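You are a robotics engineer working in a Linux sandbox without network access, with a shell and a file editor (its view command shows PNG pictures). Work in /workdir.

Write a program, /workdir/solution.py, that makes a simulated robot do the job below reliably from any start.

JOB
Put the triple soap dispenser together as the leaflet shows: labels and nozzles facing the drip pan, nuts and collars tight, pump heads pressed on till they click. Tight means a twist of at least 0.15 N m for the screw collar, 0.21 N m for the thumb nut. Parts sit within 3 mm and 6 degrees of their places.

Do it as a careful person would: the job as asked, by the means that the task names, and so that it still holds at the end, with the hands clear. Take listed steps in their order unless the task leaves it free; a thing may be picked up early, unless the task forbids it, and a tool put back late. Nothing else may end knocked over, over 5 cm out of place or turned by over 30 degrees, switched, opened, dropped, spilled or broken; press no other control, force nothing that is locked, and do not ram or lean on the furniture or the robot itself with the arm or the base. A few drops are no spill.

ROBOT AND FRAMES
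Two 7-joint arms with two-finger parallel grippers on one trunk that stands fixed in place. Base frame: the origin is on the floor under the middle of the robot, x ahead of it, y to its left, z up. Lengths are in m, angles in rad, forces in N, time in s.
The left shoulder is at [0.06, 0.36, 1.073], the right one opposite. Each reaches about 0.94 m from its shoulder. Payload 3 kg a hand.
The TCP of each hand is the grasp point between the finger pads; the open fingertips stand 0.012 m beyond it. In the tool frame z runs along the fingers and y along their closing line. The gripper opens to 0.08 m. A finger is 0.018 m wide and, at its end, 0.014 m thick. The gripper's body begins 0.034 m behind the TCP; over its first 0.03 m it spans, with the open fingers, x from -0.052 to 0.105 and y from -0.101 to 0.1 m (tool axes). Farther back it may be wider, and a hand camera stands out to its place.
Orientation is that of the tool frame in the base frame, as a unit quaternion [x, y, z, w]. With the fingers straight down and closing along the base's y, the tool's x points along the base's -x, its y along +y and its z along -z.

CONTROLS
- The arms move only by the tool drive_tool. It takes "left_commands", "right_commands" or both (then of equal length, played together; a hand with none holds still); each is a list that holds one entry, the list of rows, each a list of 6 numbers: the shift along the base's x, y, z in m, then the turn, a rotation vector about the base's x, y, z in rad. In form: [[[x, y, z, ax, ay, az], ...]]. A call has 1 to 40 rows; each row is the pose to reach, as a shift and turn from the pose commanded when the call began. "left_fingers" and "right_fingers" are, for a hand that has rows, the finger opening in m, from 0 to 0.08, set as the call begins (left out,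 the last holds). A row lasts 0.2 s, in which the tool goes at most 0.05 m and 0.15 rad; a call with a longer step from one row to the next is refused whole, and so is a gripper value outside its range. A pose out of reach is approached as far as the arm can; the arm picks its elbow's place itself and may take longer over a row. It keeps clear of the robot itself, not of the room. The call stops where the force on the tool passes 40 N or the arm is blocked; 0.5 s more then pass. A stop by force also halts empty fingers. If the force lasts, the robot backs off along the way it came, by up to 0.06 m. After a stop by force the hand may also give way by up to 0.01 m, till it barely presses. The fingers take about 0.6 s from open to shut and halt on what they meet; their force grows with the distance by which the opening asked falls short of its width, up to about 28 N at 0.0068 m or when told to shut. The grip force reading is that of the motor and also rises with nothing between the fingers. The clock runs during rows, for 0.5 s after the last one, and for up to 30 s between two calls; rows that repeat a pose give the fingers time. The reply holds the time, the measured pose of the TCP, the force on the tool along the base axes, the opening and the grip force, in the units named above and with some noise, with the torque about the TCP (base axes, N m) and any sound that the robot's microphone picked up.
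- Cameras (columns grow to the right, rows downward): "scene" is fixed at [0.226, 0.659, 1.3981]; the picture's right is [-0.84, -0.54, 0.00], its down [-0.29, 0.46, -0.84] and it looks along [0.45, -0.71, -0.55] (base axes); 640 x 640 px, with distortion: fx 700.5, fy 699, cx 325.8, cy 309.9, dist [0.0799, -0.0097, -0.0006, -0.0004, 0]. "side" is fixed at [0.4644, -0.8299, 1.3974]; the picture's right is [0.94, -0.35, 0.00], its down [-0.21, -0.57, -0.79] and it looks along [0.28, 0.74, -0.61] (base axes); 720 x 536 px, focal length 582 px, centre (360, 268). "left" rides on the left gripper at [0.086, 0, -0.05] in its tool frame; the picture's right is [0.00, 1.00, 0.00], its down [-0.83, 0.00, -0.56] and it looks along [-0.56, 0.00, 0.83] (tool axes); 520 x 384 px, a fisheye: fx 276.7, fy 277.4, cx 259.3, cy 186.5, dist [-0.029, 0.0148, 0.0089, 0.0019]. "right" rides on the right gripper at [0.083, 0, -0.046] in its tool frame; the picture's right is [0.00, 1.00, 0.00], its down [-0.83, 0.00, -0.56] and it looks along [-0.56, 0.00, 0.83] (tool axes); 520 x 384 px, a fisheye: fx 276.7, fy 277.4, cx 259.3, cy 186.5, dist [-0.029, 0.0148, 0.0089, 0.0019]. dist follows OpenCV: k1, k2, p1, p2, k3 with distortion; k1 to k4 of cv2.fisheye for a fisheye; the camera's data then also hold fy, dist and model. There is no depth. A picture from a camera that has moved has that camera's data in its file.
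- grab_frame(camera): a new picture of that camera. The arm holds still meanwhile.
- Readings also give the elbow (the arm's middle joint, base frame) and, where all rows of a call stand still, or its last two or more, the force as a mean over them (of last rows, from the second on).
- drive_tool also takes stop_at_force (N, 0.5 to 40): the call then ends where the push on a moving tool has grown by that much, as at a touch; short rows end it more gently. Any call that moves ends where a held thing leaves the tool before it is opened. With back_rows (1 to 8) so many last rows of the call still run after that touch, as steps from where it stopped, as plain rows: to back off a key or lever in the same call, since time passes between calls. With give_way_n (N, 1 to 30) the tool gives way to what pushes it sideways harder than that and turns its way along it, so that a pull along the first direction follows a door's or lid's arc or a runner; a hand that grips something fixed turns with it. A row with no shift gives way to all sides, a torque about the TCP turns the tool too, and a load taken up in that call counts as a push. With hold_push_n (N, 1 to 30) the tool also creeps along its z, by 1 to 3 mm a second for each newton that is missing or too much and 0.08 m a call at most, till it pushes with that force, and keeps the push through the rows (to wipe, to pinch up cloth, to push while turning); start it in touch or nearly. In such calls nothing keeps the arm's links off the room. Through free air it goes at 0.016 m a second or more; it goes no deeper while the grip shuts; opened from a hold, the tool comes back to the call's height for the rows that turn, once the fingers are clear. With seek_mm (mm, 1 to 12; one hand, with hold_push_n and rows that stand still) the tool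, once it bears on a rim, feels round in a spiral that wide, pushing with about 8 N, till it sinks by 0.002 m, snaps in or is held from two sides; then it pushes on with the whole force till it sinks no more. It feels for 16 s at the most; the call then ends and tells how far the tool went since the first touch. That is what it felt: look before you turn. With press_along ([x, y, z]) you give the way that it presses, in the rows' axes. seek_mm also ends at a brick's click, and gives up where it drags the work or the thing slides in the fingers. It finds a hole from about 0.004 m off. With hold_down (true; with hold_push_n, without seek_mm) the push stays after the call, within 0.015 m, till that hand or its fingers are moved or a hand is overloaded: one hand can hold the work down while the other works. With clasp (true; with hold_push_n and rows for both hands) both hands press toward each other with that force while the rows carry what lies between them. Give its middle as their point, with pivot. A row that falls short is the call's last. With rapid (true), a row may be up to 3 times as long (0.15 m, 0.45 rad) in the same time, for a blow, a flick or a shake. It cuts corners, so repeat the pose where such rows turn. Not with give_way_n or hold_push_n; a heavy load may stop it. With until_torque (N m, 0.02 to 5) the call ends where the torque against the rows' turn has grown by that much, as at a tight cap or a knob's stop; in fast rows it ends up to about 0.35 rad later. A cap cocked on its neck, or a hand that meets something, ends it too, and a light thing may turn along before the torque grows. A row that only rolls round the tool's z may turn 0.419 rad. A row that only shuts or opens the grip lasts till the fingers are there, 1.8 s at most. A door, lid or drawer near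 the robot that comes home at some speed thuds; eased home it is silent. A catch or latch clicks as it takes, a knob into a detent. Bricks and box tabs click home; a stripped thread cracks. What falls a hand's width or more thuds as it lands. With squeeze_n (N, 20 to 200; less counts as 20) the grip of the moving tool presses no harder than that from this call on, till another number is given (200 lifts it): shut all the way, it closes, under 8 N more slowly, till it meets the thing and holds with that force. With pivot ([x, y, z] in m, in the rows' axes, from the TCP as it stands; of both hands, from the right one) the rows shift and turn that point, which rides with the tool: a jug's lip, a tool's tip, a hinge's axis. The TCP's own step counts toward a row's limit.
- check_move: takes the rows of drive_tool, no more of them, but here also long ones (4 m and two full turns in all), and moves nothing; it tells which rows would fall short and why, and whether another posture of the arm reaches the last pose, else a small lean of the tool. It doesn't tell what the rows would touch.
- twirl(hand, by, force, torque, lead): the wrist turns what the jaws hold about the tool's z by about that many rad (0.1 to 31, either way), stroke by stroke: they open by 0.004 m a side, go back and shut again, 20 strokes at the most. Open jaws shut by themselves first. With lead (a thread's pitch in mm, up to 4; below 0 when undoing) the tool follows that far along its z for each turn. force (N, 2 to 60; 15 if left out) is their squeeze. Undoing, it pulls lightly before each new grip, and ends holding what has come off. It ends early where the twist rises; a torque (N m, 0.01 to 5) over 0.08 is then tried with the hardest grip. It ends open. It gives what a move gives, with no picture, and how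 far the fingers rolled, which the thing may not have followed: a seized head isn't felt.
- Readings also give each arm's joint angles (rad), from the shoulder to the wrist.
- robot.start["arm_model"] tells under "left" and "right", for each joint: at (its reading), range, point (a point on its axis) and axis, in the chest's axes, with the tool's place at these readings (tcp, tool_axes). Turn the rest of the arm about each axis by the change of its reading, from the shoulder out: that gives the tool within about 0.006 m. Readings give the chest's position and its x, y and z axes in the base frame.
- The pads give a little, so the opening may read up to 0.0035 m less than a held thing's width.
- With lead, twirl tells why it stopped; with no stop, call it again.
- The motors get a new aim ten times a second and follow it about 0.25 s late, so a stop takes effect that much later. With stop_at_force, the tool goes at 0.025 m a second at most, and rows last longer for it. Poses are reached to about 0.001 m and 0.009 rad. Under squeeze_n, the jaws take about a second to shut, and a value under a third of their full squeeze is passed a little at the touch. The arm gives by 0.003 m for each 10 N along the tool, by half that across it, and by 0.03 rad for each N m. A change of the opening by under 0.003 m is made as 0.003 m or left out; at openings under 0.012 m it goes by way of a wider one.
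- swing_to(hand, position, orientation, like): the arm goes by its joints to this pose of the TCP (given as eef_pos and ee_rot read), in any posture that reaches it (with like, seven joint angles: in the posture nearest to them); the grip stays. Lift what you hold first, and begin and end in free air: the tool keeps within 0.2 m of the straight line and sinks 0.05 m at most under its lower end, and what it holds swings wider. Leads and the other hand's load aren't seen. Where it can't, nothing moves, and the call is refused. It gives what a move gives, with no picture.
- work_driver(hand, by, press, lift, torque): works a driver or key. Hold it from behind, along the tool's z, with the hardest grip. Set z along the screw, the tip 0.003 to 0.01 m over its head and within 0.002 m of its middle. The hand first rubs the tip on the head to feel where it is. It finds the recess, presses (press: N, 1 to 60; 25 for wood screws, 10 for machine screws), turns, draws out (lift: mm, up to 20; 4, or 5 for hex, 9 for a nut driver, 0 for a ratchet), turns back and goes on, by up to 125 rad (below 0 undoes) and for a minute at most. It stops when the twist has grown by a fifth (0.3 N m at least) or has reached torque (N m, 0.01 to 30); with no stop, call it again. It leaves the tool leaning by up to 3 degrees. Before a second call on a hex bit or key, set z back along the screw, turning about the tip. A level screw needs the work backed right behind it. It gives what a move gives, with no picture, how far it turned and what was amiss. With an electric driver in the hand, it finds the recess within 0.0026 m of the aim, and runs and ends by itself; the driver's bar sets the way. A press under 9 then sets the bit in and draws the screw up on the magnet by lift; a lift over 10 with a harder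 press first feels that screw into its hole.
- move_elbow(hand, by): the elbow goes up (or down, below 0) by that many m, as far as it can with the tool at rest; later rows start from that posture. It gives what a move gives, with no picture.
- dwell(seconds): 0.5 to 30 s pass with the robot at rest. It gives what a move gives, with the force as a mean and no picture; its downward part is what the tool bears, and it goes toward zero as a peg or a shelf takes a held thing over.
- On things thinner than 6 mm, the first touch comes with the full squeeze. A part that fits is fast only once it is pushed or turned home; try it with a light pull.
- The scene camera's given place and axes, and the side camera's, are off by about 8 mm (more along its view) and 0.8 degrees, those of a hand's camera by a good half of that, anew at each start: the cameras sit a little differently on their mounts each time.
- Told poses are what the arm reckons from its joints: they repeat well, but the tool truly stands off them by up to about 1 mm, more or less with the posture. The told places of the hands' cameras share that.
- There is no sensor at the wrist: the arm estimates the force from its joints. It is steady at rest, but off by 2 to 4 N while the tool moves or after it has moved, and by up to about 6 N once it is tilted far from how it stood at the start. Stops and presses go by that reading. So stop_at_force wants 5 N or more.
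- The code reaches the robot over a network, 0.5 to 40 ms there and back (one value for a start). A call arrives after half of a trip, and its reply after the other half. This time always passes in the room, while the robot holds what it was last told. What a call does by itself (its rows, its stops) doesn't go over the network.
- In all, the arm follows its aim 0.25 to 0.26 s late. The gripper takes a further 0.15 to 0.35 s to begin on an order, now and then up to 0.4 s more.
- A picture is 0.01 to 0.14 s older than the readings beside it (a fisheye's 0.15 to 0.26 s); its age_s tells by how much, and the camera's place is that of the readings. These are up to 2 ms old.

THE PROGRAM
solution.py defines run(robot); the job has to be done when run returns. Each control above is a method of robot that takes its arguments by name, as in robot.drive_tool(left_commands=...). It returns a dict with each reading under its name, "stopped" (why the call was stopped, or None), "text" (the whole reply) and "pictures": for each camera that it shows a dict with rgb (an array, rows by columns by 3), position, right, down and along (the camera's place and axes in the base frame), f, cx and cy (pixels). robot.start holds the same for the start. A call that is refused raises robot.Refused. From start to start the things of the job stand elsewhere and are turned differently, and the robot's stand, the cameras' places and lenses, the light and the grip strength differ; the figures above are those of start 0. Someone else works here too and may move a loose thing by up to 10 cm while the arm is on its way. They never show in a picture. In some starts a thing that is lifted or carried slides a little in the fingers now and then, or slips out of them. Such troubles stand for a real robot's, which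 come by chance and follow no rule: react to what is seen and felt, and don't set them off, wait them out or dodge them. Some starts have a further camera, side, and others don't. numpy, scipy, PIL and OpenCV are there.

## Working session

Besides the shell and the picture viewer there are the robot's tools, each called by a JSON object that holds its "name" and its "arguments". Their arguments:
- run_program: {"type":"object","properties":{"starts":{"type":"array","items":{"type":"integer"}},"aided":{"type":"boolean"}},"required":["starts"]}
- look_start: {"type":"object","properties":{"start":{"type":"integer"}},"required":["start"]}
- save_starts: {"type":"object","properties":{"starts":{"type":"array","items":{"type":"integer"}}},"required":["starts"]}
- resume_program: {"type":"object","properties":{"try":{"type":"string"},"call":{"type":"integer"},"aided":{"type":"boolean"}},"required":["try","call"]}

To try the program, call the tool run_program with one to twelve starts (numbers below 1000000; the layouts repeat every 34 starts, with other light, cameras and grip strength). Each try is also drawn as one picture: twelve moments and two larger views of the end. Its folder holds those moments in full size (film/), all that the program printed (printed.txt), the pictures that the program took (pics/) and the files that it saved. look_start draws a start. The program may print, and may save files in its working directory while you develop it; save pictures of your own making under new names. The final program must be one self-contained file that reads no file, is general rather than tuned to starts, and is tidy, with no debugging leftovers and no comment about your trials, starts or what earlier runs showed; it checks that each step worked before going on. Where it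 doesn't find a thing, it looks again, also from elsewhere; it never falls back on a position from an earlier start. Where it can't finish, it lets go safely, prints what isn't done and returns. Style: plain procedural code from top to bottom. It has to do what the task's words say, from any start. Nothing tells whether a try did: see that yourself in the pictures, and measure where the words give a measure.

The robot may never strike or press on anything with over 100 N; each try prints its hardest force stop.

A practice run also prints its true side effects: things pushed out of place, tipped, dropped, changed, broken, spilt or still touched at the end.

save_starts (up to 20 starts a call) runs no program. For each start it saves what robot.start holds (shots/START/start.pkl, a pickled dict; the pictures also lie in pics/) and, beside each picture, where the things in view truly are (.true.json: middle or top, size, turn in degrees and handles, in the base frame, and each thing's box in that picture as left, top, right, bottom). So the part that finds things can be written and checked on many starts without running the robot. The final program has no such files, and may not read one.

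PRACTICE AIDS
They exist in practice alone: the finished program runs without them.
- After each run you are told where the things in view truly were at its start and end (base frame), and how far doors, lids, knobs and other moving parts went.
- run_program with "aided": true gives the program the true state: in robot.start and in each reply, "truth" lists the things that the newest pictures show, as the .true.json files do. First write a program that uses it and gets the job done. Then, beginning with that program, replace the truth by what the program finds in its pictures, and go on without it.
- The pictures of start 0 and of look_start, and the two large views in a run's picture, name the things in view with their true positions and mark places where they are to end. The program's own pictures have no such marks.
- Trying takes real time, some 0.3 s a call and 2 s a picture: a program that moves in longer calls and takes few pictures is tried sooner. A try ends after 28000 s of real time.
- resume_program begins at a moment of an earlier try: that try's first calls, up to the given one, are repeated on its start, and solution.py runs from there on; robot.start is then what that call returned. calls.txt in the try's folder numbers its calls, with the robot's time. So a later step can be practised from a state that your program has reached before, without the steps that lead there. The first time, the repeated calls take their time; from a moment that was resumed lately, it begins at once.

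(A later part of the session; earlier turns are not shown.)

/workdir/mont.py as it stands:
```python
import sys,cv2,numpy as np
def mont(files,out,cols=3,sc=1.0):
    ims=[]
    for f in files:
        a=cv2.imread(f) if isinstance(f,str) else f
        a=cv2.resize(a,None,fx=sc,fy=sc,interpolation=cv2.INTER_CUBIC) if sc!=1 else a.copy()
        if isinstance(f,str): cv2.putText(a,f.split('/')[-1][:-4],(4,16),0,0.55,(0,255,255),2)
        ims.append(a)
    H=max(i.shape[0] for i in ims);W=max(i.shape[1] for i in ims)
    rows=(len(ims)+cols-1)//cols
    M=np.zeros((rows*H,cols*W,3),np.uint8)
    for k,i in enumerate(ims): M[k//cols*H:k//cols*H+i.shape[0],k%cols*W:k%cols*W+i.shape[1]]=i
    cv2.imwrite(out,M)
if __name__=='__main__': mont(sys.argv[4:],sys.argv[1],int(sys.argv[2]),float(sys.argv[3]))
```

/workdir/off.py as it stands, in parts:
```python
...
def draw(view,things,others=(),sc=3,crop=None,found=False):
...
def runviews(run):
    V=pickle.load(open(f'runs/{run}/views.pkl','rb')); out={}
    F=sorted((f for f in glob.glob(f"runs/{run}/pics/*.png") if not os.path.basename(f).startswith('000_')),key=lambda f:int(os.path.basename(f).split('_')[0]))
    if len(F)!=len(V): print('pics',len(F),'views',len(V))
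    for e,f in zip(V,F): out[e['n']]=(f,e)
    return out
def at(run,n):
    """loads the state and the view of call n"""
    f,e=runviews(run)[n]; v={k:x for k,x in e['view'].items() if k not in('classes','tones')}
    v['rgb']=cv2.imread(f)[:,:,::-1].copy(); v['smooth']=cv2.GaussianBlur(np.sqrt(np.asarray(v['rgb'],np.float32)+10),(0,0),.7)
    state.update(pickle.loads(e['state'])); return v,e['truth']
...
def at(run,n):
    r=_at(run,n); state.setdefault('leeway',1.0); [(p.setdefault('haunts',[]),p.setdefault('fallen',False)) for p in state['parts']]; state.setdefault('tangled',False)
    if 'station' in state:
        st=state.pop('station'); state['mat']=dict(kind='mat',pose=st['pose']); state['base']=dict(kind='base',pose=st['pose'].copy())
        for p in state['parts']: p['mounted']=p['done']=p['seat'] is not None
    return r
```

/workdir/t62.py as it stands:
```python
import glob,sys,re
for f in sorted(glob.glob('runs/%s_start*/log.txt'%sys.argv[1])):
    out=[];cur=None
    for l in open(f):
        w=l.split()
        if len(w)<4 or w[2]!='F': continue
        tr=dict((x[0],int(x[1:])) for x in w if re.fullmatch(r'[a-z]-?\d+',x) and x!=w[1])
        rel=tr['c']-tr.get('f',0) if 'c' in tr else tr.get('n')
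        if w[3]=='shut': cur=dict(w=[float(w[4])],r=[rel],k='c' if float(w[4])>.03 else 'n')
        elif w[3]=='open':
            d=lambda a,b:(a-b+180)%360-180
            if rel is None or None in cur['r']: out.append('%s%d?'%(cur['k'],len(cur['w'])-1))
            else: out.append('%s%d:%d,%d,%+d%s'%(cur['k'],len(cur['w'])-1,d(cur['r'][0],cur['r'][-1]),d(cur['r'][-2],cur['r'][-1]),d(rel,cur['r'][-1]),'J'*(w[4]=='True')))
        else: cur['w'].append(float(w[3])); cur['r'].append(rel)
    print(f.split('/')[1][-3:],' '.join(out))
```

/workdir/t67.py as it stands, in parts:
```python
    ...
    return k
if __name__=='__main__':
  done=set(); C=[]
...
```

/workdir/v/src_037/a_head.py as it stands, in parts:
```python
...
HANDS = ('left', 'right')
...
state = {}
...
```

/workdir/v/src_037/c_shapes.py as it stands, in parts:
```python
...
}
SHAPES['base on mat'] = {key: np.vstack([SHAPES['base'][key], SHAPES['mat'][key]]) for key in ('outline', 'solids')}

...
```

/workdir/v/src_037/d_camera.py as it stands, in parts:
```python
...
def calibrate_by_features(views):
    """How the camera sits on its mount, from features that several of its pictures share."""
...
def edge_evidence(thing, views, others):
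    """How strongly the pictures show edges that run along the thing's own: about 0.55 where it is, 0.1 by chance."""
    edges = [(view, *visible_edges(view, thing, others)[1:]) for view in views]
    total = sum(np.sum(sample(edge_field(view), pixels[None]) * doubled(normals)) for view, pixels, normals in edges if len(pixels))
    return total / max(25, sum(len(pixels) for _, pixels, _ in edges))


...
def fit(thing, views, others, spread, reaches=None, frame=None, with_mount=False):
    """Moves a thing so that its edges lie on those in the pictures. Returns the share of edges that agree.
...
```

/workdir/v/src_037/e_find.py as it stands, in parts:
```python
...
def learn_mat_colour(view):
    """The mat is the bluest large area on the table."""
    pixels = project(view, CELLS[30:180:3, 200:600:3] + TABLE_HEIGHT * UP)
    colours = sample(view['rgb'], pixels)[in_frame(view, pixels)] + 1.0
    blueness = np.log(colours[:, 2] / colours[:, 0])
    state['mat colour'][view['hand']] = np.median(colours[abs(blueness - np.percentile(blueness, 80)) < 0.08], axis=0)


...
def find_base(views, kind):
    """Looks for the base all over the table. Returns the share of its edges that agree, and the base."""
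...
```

```bash
cd /workdir && echo 190; awk '$1>=380 && $1<=440' runs/037_start190/log.txt | grep -v " F " | cut -c1-220;  awk '$1>=810 && $1<=870' runs/037_start190/log.txt | grep -v " F " | cut -c1-220; echo 200; awk '$1>=80 && $1<=260' runs/037_start200/log.txt | cut -c1-200; echo 187; awk '$1>=80 && $1<=135' runs/037_start187/log.txt | cut -c1-200
```

```text
190
383 t774 confirm nut 0.59 0.94 0.52 [0.272 0.250 0.020] 
387 t778 confirm nut 0.52 0.98 0.33 [-0.020 -0.444 0.137] 
389 t821 twirl nut  10.00 [-0.7 1.0 -1.4]
391 t863 twirl nut  10.00 [-1.0 1.3 -3.0]
393 t906 twirl nut  10.00 [-0.7 1.6 -5.7]
395 t907 STOP twirl the twist at the wrist rose to the torque asked for
395 t955 twirl nut torque asked for 7.63 [-1.4 1.8 -6.0]
395 t955 MISHAP row 1 steps farther than a row can; nothing moved
412 t977 base 0.73 [-0.805 0.678 -0.001] -0.16 [0.763 -0.100 0.748]
417 t982 confirm nut 0.41 0.82 0.28 [-1.8 3.3 -0.3] 
421 t986 confirm nut 0.28 0.94 0.12 [0.087 -0.094 -0.054] 
421 t986 MISHAP the nut is not where it was
438 t1008 found nut 0.51 
817 t1735 base 0.72 [0.295 -0.114 -0.016] 0.03229 [0.762 -0.097 0.749]
817 t1735 confirm head 0.60 0.93 0.46 [-0.510 0.315 -0.120] 
817 t1735 home head True -0.12
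817 t1735 PLAN head right 0.73 seat [0.033 0.098 -0.995 0.720 -0.389 0.766] [0.000 0.000 -1.000 0.742 -0.097 0.919] 0.0628
822 t1746 confirm head 0.76 0.75 0.55 [-0.259 -0.395 -0.238] 
824 t1749 MISHAP the fingers met something on their way to the head
841 t1770 base 0.63 [-0.292 0.356 -0.012] -0.002015 [0.762 -0.097 0.749]
857 t1790 found head 0.50 
857 t1790 found head 0.86 
857 t1790 PLAN head right 0.94 seat [-0.003 0.208 -0.978 0.630 -0.390 0.767] [-0.004 0.208 -0.978 0.742 -0.097 0.919] 0.0628
862 t1803 confirm head 0.61 0.83 0.48 [-0.061 -0.663 -0.082] 
866 t1807 confirm head 0.58 0.90 0.39 [-0.557 0.798 0.695] 
867 t1809 gripped head 0.0627 0.0628 42.40 [1.6 -0.8 -0.3]
200
84 t164 base 0.70 [-0.0141 0.0263 -0.0094] 0.02202 [0.764 -0.100 0.749]
84 t164 PLAN pan right 8.751e-06 seat [0.000 0.000 -1.000 0.580 -0.001 0.769] [0.000 0.000 -1.000 0.679 -0.100 0.780] 0.0023
92 t183 confirm pan 0.48 0.64 0.38 [-4.2 -0.2 -0.3] 
96 t187 confirm pan 0.33 0.48 0.29 [0.0163 -0.0001 -0.0155] 
98 t190 gripped pan 0.0022 0.0023 41.70 [0.1 -0.5 1.9]
104 t195 held pan 0.44 [-0.002 0.735 -0.421] [-0.122 0.261 -0.195]  0.0022
106 t198 lowered pan 4.25 True [0.0000 -0.0000]
108 t216 sought pan [-1.4 -0.5 2.0]
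126 t244 base 0.58 [0.157 0.037 -0.003] -0.03576 [0.764 -0.099 0.749]
126 t244 confirm pan 0.30 0.82 0.27 [-0.737 -0.246 0.726] 
126 t244 MISHAP the pan is not where it was
143 t266 found pan 0.35 
143 t266 found pan 0.40 
143 t266 PLAN pan right 0.08599 seat [0.076 -0.041 -0.996 0.501 0.195 0.758] [0.000 0.000 -1.000 0.679 -0.099 0.780] 0.0023
148 t277 confirm pan 0.39 0.31 0.22 [6.2 -0.1 0.0] 
152 t282 confirm pan 0.38 0.41 0.26 [-4.8 0.1 -0.3] 
154 t285 gripped pan 0 0.0023 31.50 [-1.7 2.3 -0.7]
154 t285 MISHAP the fingers did not close on the pan
171 t306 found pan 0.39 
171 t306 MISHAP there is no way to move the pan
188 t347 found pan 0.41 
188 t347 PLAN pan right 0.16 seat [-0.152 0.049 -0.987 0.501 0.059 0.768] [0.000 0.000 -1.000 0.679 -0.099 0.780] 0.0023
193 t363 confirm pan 0.22 0.43 0.10 [3.1 0.6 0.4] 
197 t368 confirm pan 0.21 0.42 0.12 [0.423 -0.024 0.043] 
198 t370 gripped pan 0 0.0023 30.70 [0.3 -1.3 0.8]
198 t370 MISHAP the fingers did not close on the pan
215 t391 found pan 0.36 
215 t391 MISHAP there is no way to move the pan
232 t422 found pan 0.56 
232 t422 PLAN pan right 0.0001086 seat [-0.000 0.000 -1.000 0.676 -0.037 0.782] [0.000 0.000 -1.000 0.679 -0.099 0.780] 0.0023
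237 t446 confirm pan 0.60 1.00 0.54 [1.1 0.4 -0.0] 
241 t450 confirm pan 0.49 1.00 0.44 [-0.195 -0.204 0.016] 
242 t453 gripped pan 0.0022 0.0023 42.10 [1.4 0.3 1.6]
248 t457 held pan 0.76 [0.2 0.5 -2.6] [-0.2 -2.8 0.3]  0.0022
250 t460 lowered pan 2.14 True [-0.0000 0.0000]
251 t460 STOP drive_tool stopped in row 3 (right hand): it sank and bears again, or is held from two sides; the commanded pose is now the measured one
251 t467 sought pan [-1.5 2.2 1.9]
187
83 t155 base 0.75 [0.118 0.098 0.002] -0.17 [0.765 -0.001 0.749]
83 t155 PLAN pan left 0.05705 seat [0.000 -0.000 -1.000 0.581 0.099 0.768] [0.000 0.000 -1.000 0.679 -0.001 0.780] 0.0023
88 t165 confirm pan 0.82 0.99 0.69 [0.753 -0.283 -0.418] 
90 t169 MISHAP the fingers met something on their way to the pan
107 t190 base 0.75 [-0.0389 0.0009 -0.0009] -0.011 [0.765 -0.001 0.749]
123 t212 found conditioner 0.58 
```

```bash
cd /workdir && awk '$1>=438 && $1<=500' runs/037_start190/log.txt | grep -v " F 0" | cut -c1-160 | head -20; for s in 177 178 180 187 190 191 195 196 199 200 202; do echo -n "$s: "; grep " finish " runs/037_start$s/log.txt | awk '{printf "%s%s ", $4, ($5=="True")?"T":""}'; echo; done; python t62.py 037 2>&1 | tail -14 | cut -c1-220; grep -E "^ *(89|90) " runs/037_start187/calls.txt | cut -c1-400; grep -E "^ *(823|824) " runs/037_start190/calls.txt | cut -c1-400
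```

```text
438 t1008 found nut 0.51 
443 t1013 confirm nut 0.66 0.93 0.49 [0.141 0.094 -0.003] 
447 t1018 confirm nut 0.51 0.98 0.32 [-0.272 0.127 0.041] 
449 t1018 STOP twirl the twist at the wrist rose to the torque asked for
449 t1033 twirl nut torque asked for 0.40 [-0.651 -0.508 0.187]
451 t1035 F shut 0.0267 [-0.300 1.100 1.100] 0.45 
463 t1048 F open False 
480 t1068 base 0.76 [0.030 -0.155 -0.001] 0.15 [0.763 -0.100 0.748]
480 t1068 confirm nut 0.62 0.93 0.47 [0.647 -0.330 0.418] 
480 t1068 home nut True 0.42
480 t1068 PLAN pump right 0.20 seat [0.000 0.000 -1.000 0.656 -0.324 0.873] [0.000 0.000 -1.000 0.762 -0.030 0.897] 0.0135
488 t1082 confirm pump 0.71 0.79 0.42 [-0.7 -1.5 -0.0] 
492 t1087 confirm pump 0.66 0.84 0.38 [-0.246 0.054 0.036] 
493 t1089 gripped pump 0.0125 0.0135 43.20 [1.8 -0.1 -0.1]
499 t1098 held pump 0.43 [-0.078 0.277 -0.458] [-0.026 -0.105 0.007]  0.0125
177: 0.14 -1.43T -0.47 -1.41T 1.01 1.06T 
178: 0.12 -0.85T -1.21 -2.06T -0.98 -1.59T 
180: 0.37 0.13T -0.14 -1.16T 0.96 0.39T 
187: -0.99 -1.87T -1.19 -3.15T -0.12 -1.02T 
190: -0.61 -2.05T -0.83 -1.93T 0.36 -0.36T 
191: 1.44 -0.01977T -0.49 -1.30T -2.56 -5.52T -0.15 -2.40T 
195: -0.81 -2.17T 0.19 -0.79T -0.22 -0.50T 
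196: -3.58 -0.35 -3.19T -1.35 -2.32T -0.62 -3.30T 
199: 0.28 0.63T -0.74 -0.38T 0.0583 -2.10T 
200: -1.70 -3.82T 0.08883 -2.72T -1.07 -2.89T -0.56 -1.22T 
202: -0.58 -1.54T -0.52 -1.47T -3.61 -0.57 -1.63T 
177 n9? n3? c3? c3? c8? c4? c4? c3?
178 n5? n4? c3? c3? c2? c5? c5? c3?
180 n4? n5? c6? c8? c7? c2? c4? c4?
187 n9? n9? c9? c9? c8? c4? c5? c5?
190 n8? n10? c8? c7? c7? c3? c2? c2?
191 n5? n7? c4? c4? c7? c6? c6? c10? c8? c2?
192 
195 n6? n10? c4? c6? c6? c5? c2? c3?
196 n3? n8? c4? c5? c3? c6? c2? c6?
199 n7? n7? c4? c5? c9? c6? c2? c5?
200 n6? n5? c7? c5? c8? c2? c2? c7? c3?
202 n7? n4? c2? c4? c9? c3? c7? c5?
89 166.2 s drive_tool
90 168.9 s drive_tool
823 1746.8 s drive_tool
824 1748.7 s drive_tool
```

```bash
cd /workdir && cat > t71.py <<'EOF'
from off import *
def note(*a): pass
def calib(run,hand,verbose=True):
    R=runviews(run); ns=[n for n in R if n<=48 and R[n][1]['view']['hand']==hand]
    views=[at(run,n)[0] for n in ns]; state['mount'][hand]=np.zeros(6); learn_mat_colour(views[0])
    m=state['mount'][hand]=calibrate_by_features(views)
    sh,base=find_base(views[:3],'base on mat'); p1=base['pose'][:3,3].copy()
    sh2=fit(base, views, [], (0.003, 0.003, 0.003, 0.001, 0.001, 0.01), (3, 2, 1.5), with_mount=True)
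    print(run,hand,len(views),'sift',(1000*m).round(1),'find %.2f'%sh,p1.round(4),'fit %.2f'%sh2,base['pose'][:3,3].round(4),(1000*state['mount'][hand]).round(1),'ev %.2f'%edge_evidence(base,views,[]),flush=True)
    return views,base
if __name__=='__main__':
    for run in sys.argv[1:]:
        for hand in HANDS:
            views,base=calib(run,hand)
            if run.endswith('192') and hand=='left':
                ims=[draw(v,[base],sc=1) for v in views[:6]]; cv2.imwrite('v/o.png',np.vstack([np.hstack(ims[:3]),np.hstack(ims[3:])]))
EOF
python t71.py 037_start177 037_start190 037_start192
```

```text
037_start177 left 7 sift [ 2.1 -0.5  1.5  2.1 -8.8 -9.9] find 0.79 [ 0.7654 -0.0991  0.7456] fit 0.78 [ 0.7656 -0.0994  0.7456] [ 2.  -0.3  1.9  1.7 -9.5 -9.3] ev 0.48
037_start177 right 7 sift [ 1.3  0.5 -1.1  2.6  7.1 -6.2] find 0.69 [ 0.7637 -0.098   0.7408] fit 0.66 [ 0.7635 -0.0983  0.741 ] [ 1.1  0.4 -1.4  2.8  6.8 -5.8] ev 0.50
037_start190 left 7 sift [ 2.3  0.8 15.  -0.9  3.5 -5.1] find 0.80 [ 0.7663 -0.101   0.7469] fit 0.77 [ 0.7662 -0.1009  0.7469] [ 2.3  0.7 15.  -0.7  3.5 -5.1] ev 0.47
037_start190 right 7 sift [-4.  -2.5  2.5 -6.9 -1.9 -4.2] find 0.70 [ 0.7651 -0.0973  0.7426] fit 0.66 [ 0.7648 -0.0981  0.7427] [-4.3 -2.6  2.2 -6.5 -2.7 -3.7] ev 0.47
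037_start192 left 7 sift [-4.8  1.8 -5.8 -1.4  4.4  5.2] find 0.33 [ 0.7515 -0.0015  0.756 ] fit 0.34 [ 0.7527 -0.0009  0.7561] [-4.4  1.7 -5.8 -1.9  4.7  6. ] ev 0.19
037_start192 right 7 sift [ 2.7  0.1 14.8  1.1  6.2 -2.3] find 0.74 [0.7646 0.0003 0.7462] fit 0.74 [0.7646 0.     0.7461] [ 2.4 -0.  14.6  1.3  6.3 -2.2] ev 0.50
```

```bash
cd /workdir; ls; wc -l src/*; cat src/g_look.py
```

```text
droptest.py
e.py
e1.py
e_a.py
ed.py
fake.py
geo.py
lg.sh
lib0.py
mk.sh
mkres.py
mock.py
mont.py
off.py
p1.py
p2.py
p3.py
p4.py
p5.py
p6.py
p7.py
p8.py
pall.sh
pics
probe.py
res.py
runs
scan.py
shots
solution.py
src
start0
stress.py
summ.py
t1.py
t10.py
t11.py
t12.py
t13.py
t14.py
t15.py
t16.py
t17.py
t18.py
t19.py
t2.py
t20.py
t21.py
t22.py
t23.py
t24.py
t25.py
t26.py
t27.py
t28.py
t29.py
t3.py
t30.py
t31.py
t32.py
t33.py
t34.py
t35.py
t36.py
t37.py
t38.py
t39.py
t4.py
t40.py
t41.py
t42.py
t43.py
t44.py
t45.py
t46.py
t47.py
t48.py
t49.py
t5.py
t50.py
t51.py
t52.py
t53.py
t54.py
t55.py
t56.py
t57.py
t58.py
t59.py
t6.py
t60.py
t61.py
t62.py
t63.py
t64.py
t65.py
t66.py
t67.py
t68.py
t69.py
t7.py
t70.py
t71.py
t8.py
t9.py
tune.py
v
x1.py
x2.py
    65 src/a_head.py
   105 src/b_move.py
   178 src/c_shapes.py
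   209 src/d_camera.py
   319 src/e_find.py
   305 src/f_plan.py
   301 src/g_look.py
   474 src/h_act.py
    53 src/z_main.py
    53 src/zz_dev.py
  2062 total


# ---------------------------------------------------------------- getting about and looking

PARKED = {hand: pose((0.45, 0.5 * SIDE[hand], 1.08), downward()) for hand in HANDS}

# Places of the hand for the first pictures, in the mat's x and y, and its height, yaw and lean.
SURVEY = {'left': [(-0.125, 0.03, 0.23, 0, 0), (-0.045, 0.1, 0.23, -1.57, 0), (-0.045, 0.38, 0.27, -1.57, 0),
                   (-0.005, 0.3, 0.27, -3.14, 0), (-0.125, 0.32, 0.27, 0, -0.2), (-0.065, 0.2, 0.27, 1.27, 0)],
          'right': [(-0.125, -0.03, 0.23, 0, 0), (-0.045, -0.1, 0.23, 1.57, 0), (-0.045, -0.35, 0.23, 1.57, 0),
                    (-0.005, -0.25, 0.25, 3.14, 0), (-0.125, -0.32, 0.25, 0, -0.2), (-0.065, -0.15, 0.25, -1.27, 0)]}


def look(hand):
    call('dwell', seconds=0.5)
    picture = state['robot'].grab_frame(camera=hand)['pictures'][hand]
    return make_view(hand, picture, tool_pose(hand), opening(hand))


def shift_world(change):
    for thing in (state['mat'], state['base'], *state['parts']):
        if thing['pose'] is not None:
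            thing['pose'] = change @ thing['pose']


def use(hand):
    """Parks the other hand and takes on this arm's reckoning of where things are. Returns how that shifts them."""
    other = state['hand']
    shift = state['bias'][hand] - state['bias'][other]
    if other != hand:
        travel(other, PARKED[other])
        shift_world(pose(shift))
        state['hand'] = hand
    return shift


def bump(hand, reason):
    """The mishap of meeting something unforeseen, after which the base and the parts nearby are looked for anew."""
    state['setbacks'].append((hand, tool_pose(hand)))
    state['base doubted'] = True
    for part in known_parts():
        if not part['mounted'] and part['kind'] != 'pump' and np.linalg.norm((middle(part) - tool_pose(hand)[:3, 3])[:2]) < 0.15:
            part.update(lost=True, fallen=True)
    return Mishap(reason)


def check_arrival(hand, target):
    distance, angle = gap(tool_pose(hand), target)
    if distance > 0.005 or angle > 0.05:
        note('SHORT', hand, 1000 * (tool_pose(hand) - target)[:3, 3], angle, stretch(hand, target), wrist_roll(hand, target), str(state['readings'][hand + '_joint angles']), state['readings']['text'][:300].replace('\n', ' '))  # DEV
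        state['setbacks'].append((hand, target))
        state['tangled'] = True
        raise Mishap('the arm fell short')


def wound_up(hand):
    """Whether the arm has fallen short, or its shoulder or wrist has flipped over."""
    joints = state['readings'][hand + '_joint angles']
    return state['tangled'] or abs(joints[0]) > 2.2 or joints[5] < 0


def unwind(hand):
    """Swings the arm, high above the table, back to its parking place and its usual posture."""
    tool = tool_pose(hand)
    note('UNWIND', hand, state['tangled'], bool(state['carrying']), str(state['readings'][hand + '_joint angles']))  # DEV
    move(hand, raised(hand, tool, PARKED[hand][2, 3]), pose((0.5, tool[1, 3], PARKED[hand][2, 3]), tool[:3, :3]))
    call('swing_to', hand=hand, position=PARKED[hand][:3, 3].tolist(), orientation=[0, 1, 0, 0], like=[0, -0.5, 0, 2.4, 0, 1.2, 0])
    forget_aim(hand)
    state['tangled'] = False


def pass_over(hand, target, width, things, go_to, load=None):
    """Takes the hand over the things to the target, corner by corner; it starts afresh once if the arm winds itself up."""
    for last_try in (False, True):
        if wound_up(hand):
            unwind(hand)
        for corner in route(hand, tool_pose(hand), target, width, things, load):
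            go_to(corner)
            if wound_up(hand) and not last_try:
                break
        else:
            break
    check_arrival(hand, target)


def travel(hand, target, fingers=None):
    """Takes the empty hand to the target, gently where it comes down low."""
    def go_to(corner):
        gently = {'stop_at_force': 10} if corner[2, 3] < min(state['aim'][hand][2, 3] - 0.005, TABLE_HEIGHT + 0.17) else {}
        stopped = move(hand, corner, fingers=fingers, **gently)
        if stopped:
            raise bump(hand, stopped)

    target = shifted(target, use(hand))
    pass_over(hand, target, max(opening(hand), fingers or 0), obstacles(), go_to)


def viewpoints(point, things, toward=None):
    """Hand poses from which the camera has a clear sight of the point, the easiest first."""
    found = []
    for hand, yaw, height, ahead in itertools.product(HANDS, np.radians(range(0, 360, 30)), (0.11, 0.16, 0.21), (0, -0.06, 0.05)):
        rotation = downward(yaw)
        tool = drawn_in(hand, pose(point + height * UP + ahead * rotation[:, 0], rotation))
        sight = apply(tool, CAMERA) - point
        across, down = abs(sight @ rotation[:, 1]), np.arctan2(sight @ rotation[:, 0], sight[2])
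        if in_reach(hand, tool) and across < 0.1 and 0.15 < down < 0.85 and (toward is None or unit(sight) @ toward > 0.35):
            hidden = any(hidden_by(SHAPES[thing['kind']]['solids'], apply(np.linalg.inv(thing['pose']), point[None]),
                                   apply(np.linalg.inv(thing['pose']), point + sight))[0] for thing in things)
            found.append((strain(hand, tool) + 3 * np.linalg.norm(sight) + 5 * across + hidden + 0.3 * (hand != state['hand']), hand, tool, unit(sight)))
    return sorted(found, key=lambda entry: entry[0])


def look_around(point, part, count, toward=None):
    """Pictures of a place from different sides, all with one hand's camera."""
    choices, views, sights = viewpoints(point, scenery(part), toward), [], []
    while len(views) < count and choices:
        choices.sort(key=lambda entry: entry[0] + sum(2 * max(0, entry[3] @ sight - 0.6) / 0.4 for sight in sights))
        _, hand, tool, sight = choices.pop(0)
        if tightness(hand, tool, 0.08, obstacles()) == 0 and tool[2, 3] > TABLE_HEIGHT + 0.15:
            travel(hand, tool, fingers=0.08)
            views.append(look(hand))
            sights.append(sight)
            choices = [entry for entry in choices if entry[1] == hand]
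    return views


def survey(hand):
    """Pictures of this hand's side of the table."""
    views = []
    for x, y, z, yaw, lean in SURVEY[hand]:
        use(hand)
        target = drawn_in(hand, state['mat']['pose'] @ pose((x, y, z), downward(yaw, lean)))
        move(hand, raised(hand, tool_pose(hand), min(target[2, 3], TABLE_HEIGHT + 0.24)), target, fingers=0.08)
        views.append(look(hand))
    return views


def check_base(part=None):
    """Looks whether the base has slid and follows it with the parts on it. Returns pictures that show the part too."""
    point = apply(state['base']['pose'], np.array([-0.03, 0, 0.06]))
    views = look_around(point if part is None else 0.4 * point + 0.6 * middle(part), part, 3)
    base, others = dict(state['base']), [state['mat'], *known_parts()]
    share = refit(base, views, others, (0.004, 0.004, 0.0003, 0.0001, 0.0001, 0.02))
    if share < 0.4:
        share, base = max((share, base), find_base(views, 'base'), key=lambda entry: entry[0])
    change = base['pose'] @ np.linalg.inv(state['base']['pose'])
    note('base', share, 1000 * (base['pose'] - state['base']['pose'])[:3, 3], np.degrees(change[1, 0]), base['pose'][:3, 3])  # DEV
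    if share > 0.3:
        for thing in (state['base'], *[other for other in state['parts'] if other['mounted']]):
            thing['pose'] = change @ thing['pose']
    state['base doubted'] = False
    return views


def take_note(part, found, views, needed):
    note('found', part['name'], found['score'], against_truth(found))  # DEV
    if found['score'] > needed:
        part.update(pose=found['pose'], lost=False)
        if part['kind'] in ROUND and abs(part['pose'][2, 2]) < 0.7:
            part['pose'] = part['pose'] @ pose(rotation=turn(UP, np.arctan2(part['pose'][2, 1], part['pose'][2, 0])))
        if part['kind'] == 'flask':
            forget_label(part)
            read_label(part, views)


def try_at(part, place, views):
    """The part as it fits best close to that place, with its score."""
    trial, others = dict(part, pose=place), scenery()
    chosen = best_views(trial, views, others)
    refit(trial, chosen, others, (0.004, 0.004, 0.004, 0.12, 0.12, 0.12))
    rate(trial, chosen, others)
    if part['fallen']:
        trial['score'] *= max(1, loneliness(trial, chosen))
    return trial


def search_stem(head, views):
    """Scored poses in which a head may hang askew on a pump's stem, if it was last seen at one."""
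    tops = [apply(pump['pose'], 0.03 * UP) for pump in parts_named('pump') if pump['mounted']]
    tops = [top for top in tops if np.linalg.norm(top - head['pose'][:3, 3]) < 0.03]
    turns = Rotation.from_euler('zyz', list(itertools.product(range(-60, 61, 12), (-28, -52), range(0, 360, 15))), degrees=True)
    places = [pose(top, rotation) @ pose(-0.004 * UP) for top in tops for rotation in turns.as_matrix()]
    places.sort(key=lambda place: -coloured_share(dict(head, pose=place), views, scenery()))
    trials = [try_at(dict(head, fallen=False), place, views) for place in places[:12]]
    return [dict(trial, score=trial['score'] * (coloured_share(trial, views, scenery()) - 0.7) / 0.15) for trial in trials if trial['score'] > 0]


def find_in(views, parts):
    """Looks in the pictures for lost parts, first where they may be expected and then anywhere."""
    expected = []
    for part in parts:
        expected.append([try_at(part, place, views) for place in (part['pose'], *part['haunts']) if place is not None])
        if expected[-1] and not part['fallen']:
            take_note(part, max(expected[-1], key=score_of), views, 0.42)
    for part, trials in zip(parts, expected):
        if part['lost']:
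            if part['kind'] == 'head' and trials:
                trials += search_stem(part, views)
            found = max([search(part, views, scenery()), *trials], key=score_of)
            for ledge in LEDGES * part['fallen']:
                if found['score'] < 0.35:
                    found = max(found, search(part, views, scenery(), ledge), key=score_of)
            take_note(part, found, views, 0.31)
            if part['lost'] and found['score'] > 0.13:
                part['haunts'] = [found['pose'], *part['haunts'][:2]]


def look_closely(part, place):
    """Looks for a lost part around that place, and for others that were lost there."""
    point = middle(dict(part, pose=place))
    views = look_around(np.r_[point[:2], np.clip(point[2], TABLE_HEIGHT + 0.06, TABLE_HEIGHT + 0.14)], part, 3)
    if views:
        find_in(views, [other for other in state['parts'] if other is part or other['lost'] and other['pose'] is not None
                        and np.linalg.norm(middle(other) - point) < 0.12])


def locate(part):
    """Looks for a lost part, where it may be expected and then all over the table."""
    visited = []
    for hand in (None, *sorted(HANDS, key=lambda hand: hand != state['hand'])):
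        if part['lost'] and hand:
            find_in(survey(hand), [part])
        for place in (part['pose'], *part['haunts']):
            if part['lost'] and place is not None and all(np.linalg.norm((place - other)[:2, 3]) > 0.04 for other in visited):
                visited.append(place)
                look_closely(part, place)
    part['missing'] = part['lost']
    part['fallen'] |= part['lost']


def look_for_label(flask):
    """Looks at the faces of the flask that have not been seen, until it is clear which has the label."""
    for _ in range(2):
        unseen = [flask['pose'][:3, :3] @ turn(UP, face * np.pi / 2)[:, 0] for face in np.flatnonzero(flask['sureness'] == 0)]
        for inward in unseen:
            if not label_is_known(flask) and inward[2] < 0.5:
                read_label(flask, look_around(middle(flask) - 0.024 * inward, flask, 1, -inward))


def touch_down(hand):
    """Feels the height of the base or the mat, which pictures from above cannot tell, and sets the camera's mount by it."""
    use(hand)
    base, things = state['base']['pose'], obstacles()
    spots = ([base @ pose((-0.062, y, 2 * PLATE[5])) for y in np.arange(-0.12, 0.13, 0.02)]
             + [state['mat']['pose'] @ pose((x, y, 0)) for x in (-0.16, -0.06, 0.03) for y in np.arange(-0.35, 0.36, 0.025)])
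    tools = [spot @ pose(FINGERTIP * UP, downward(yaw)) for spot in spots for yaw in np.radians(range(0, 360, 90))]
    tools.sort(key=lambda tool: strain(hand, tool) + 3 * gap(tool, base)[0])
    tool = next((tool for tool in tools if is_clear(hand, along_line(shifted(tool, 0.07 * UP), -0.063 * UP), 0, things, limit=0.2)), None)
    if tool is None:
        raise Mishap('there is no free spot to touch')
    travel(hand, shifted(tool, 0.07 * UP), fingers=0)
    move(hand, shifted(tool, 0.024 * UP), step=0.02, stop_at_force=8)
    errors = [np.inf]
    for _ in range(4):
        if not move(hand, shifted(tool, -0.022 * UP), step=0.002, stop_at_force=6):
            break
        errors.append((tool_pose(hand) - tool)[2, 3])
        note('touch', hand, errors[-1], tool[:3, 3])  # DEV
        if abs(errors[-1] - errors[-2]) < 0.0008:
            state['mount'][hand][:3] -= errors[-1] * np.array([0, -0.559, 0.829])
            state['bias'][hand] += errors[-1] * UP
            shift_world(pose(errors[-1] * UP))
            move(hand, shifted(tool, 0.07 * UP), step=0.02)
            return True
        move(hand, shifted(tool_pose(hand), 0.004 * UP))
    raise bump(hand, 'the fingers did not touch down where they should')


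def first_sight(hand):
    """A picture that shows the base, and the base as it is found there."""
    for y in (0.1, -0.1, 0.25):
        move(hand, pose((0.55, y * SIDE[hand], 1.08), downward()), fingers=0.08)
        view = look(hand)
        learn_mat_colour(view)
        share, base = find_base([view], 'base on mat')
        note('first', share, base['pose'][:3, 3])  # DEV
        if share > 0.3:
            return view, base
    raise Mishap('the base is nowhere to be seen')


def get_bearings(hand):
    """Finds the base, calibrates this hand's camera and finds the parts on its side."""
    use(hand)
    view, base = first_sight(hand)
    if hand == HANDS[0]:
        state['mat']['pose'] = state['base']['pose'] = base['pose']
    views = [view] + survey(hand)
    state['mount'][hand] = calibrate_by_features(views)
    _, base = find_base(views[:3], 'base on mat')
    fit(base, views, [], (0.003, 0.003, 0.003, 0.001, 0.001, 0.01), (3, 2, 1.5), with_mount=True)
    place = pose(base['pose'][:3, 3], levelling(base['pose'][:3, :3])[0] @ base['pose'][:3, :3])
    note('calibrated', place[:3, 3], state['mount'][hand])  # DEV
    if hand != HANDS[0]:
        state['bias'][hand] = (place - state['mat']['pose'])[:3, 3]
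    shift_world(place @ np.linalg.inv(state['mat']['pose']))
    if hand == HANDS[0]:
        for name, holders in HOLDERS.items():
            for part, holder in zip(parts_named(name), holders):
                part.update(pose=place @ pose(holder), lost=name != 'pump')
    find_in(views, [part for part in state['parts'] if part['lost'] and part['side'] == hand])
```

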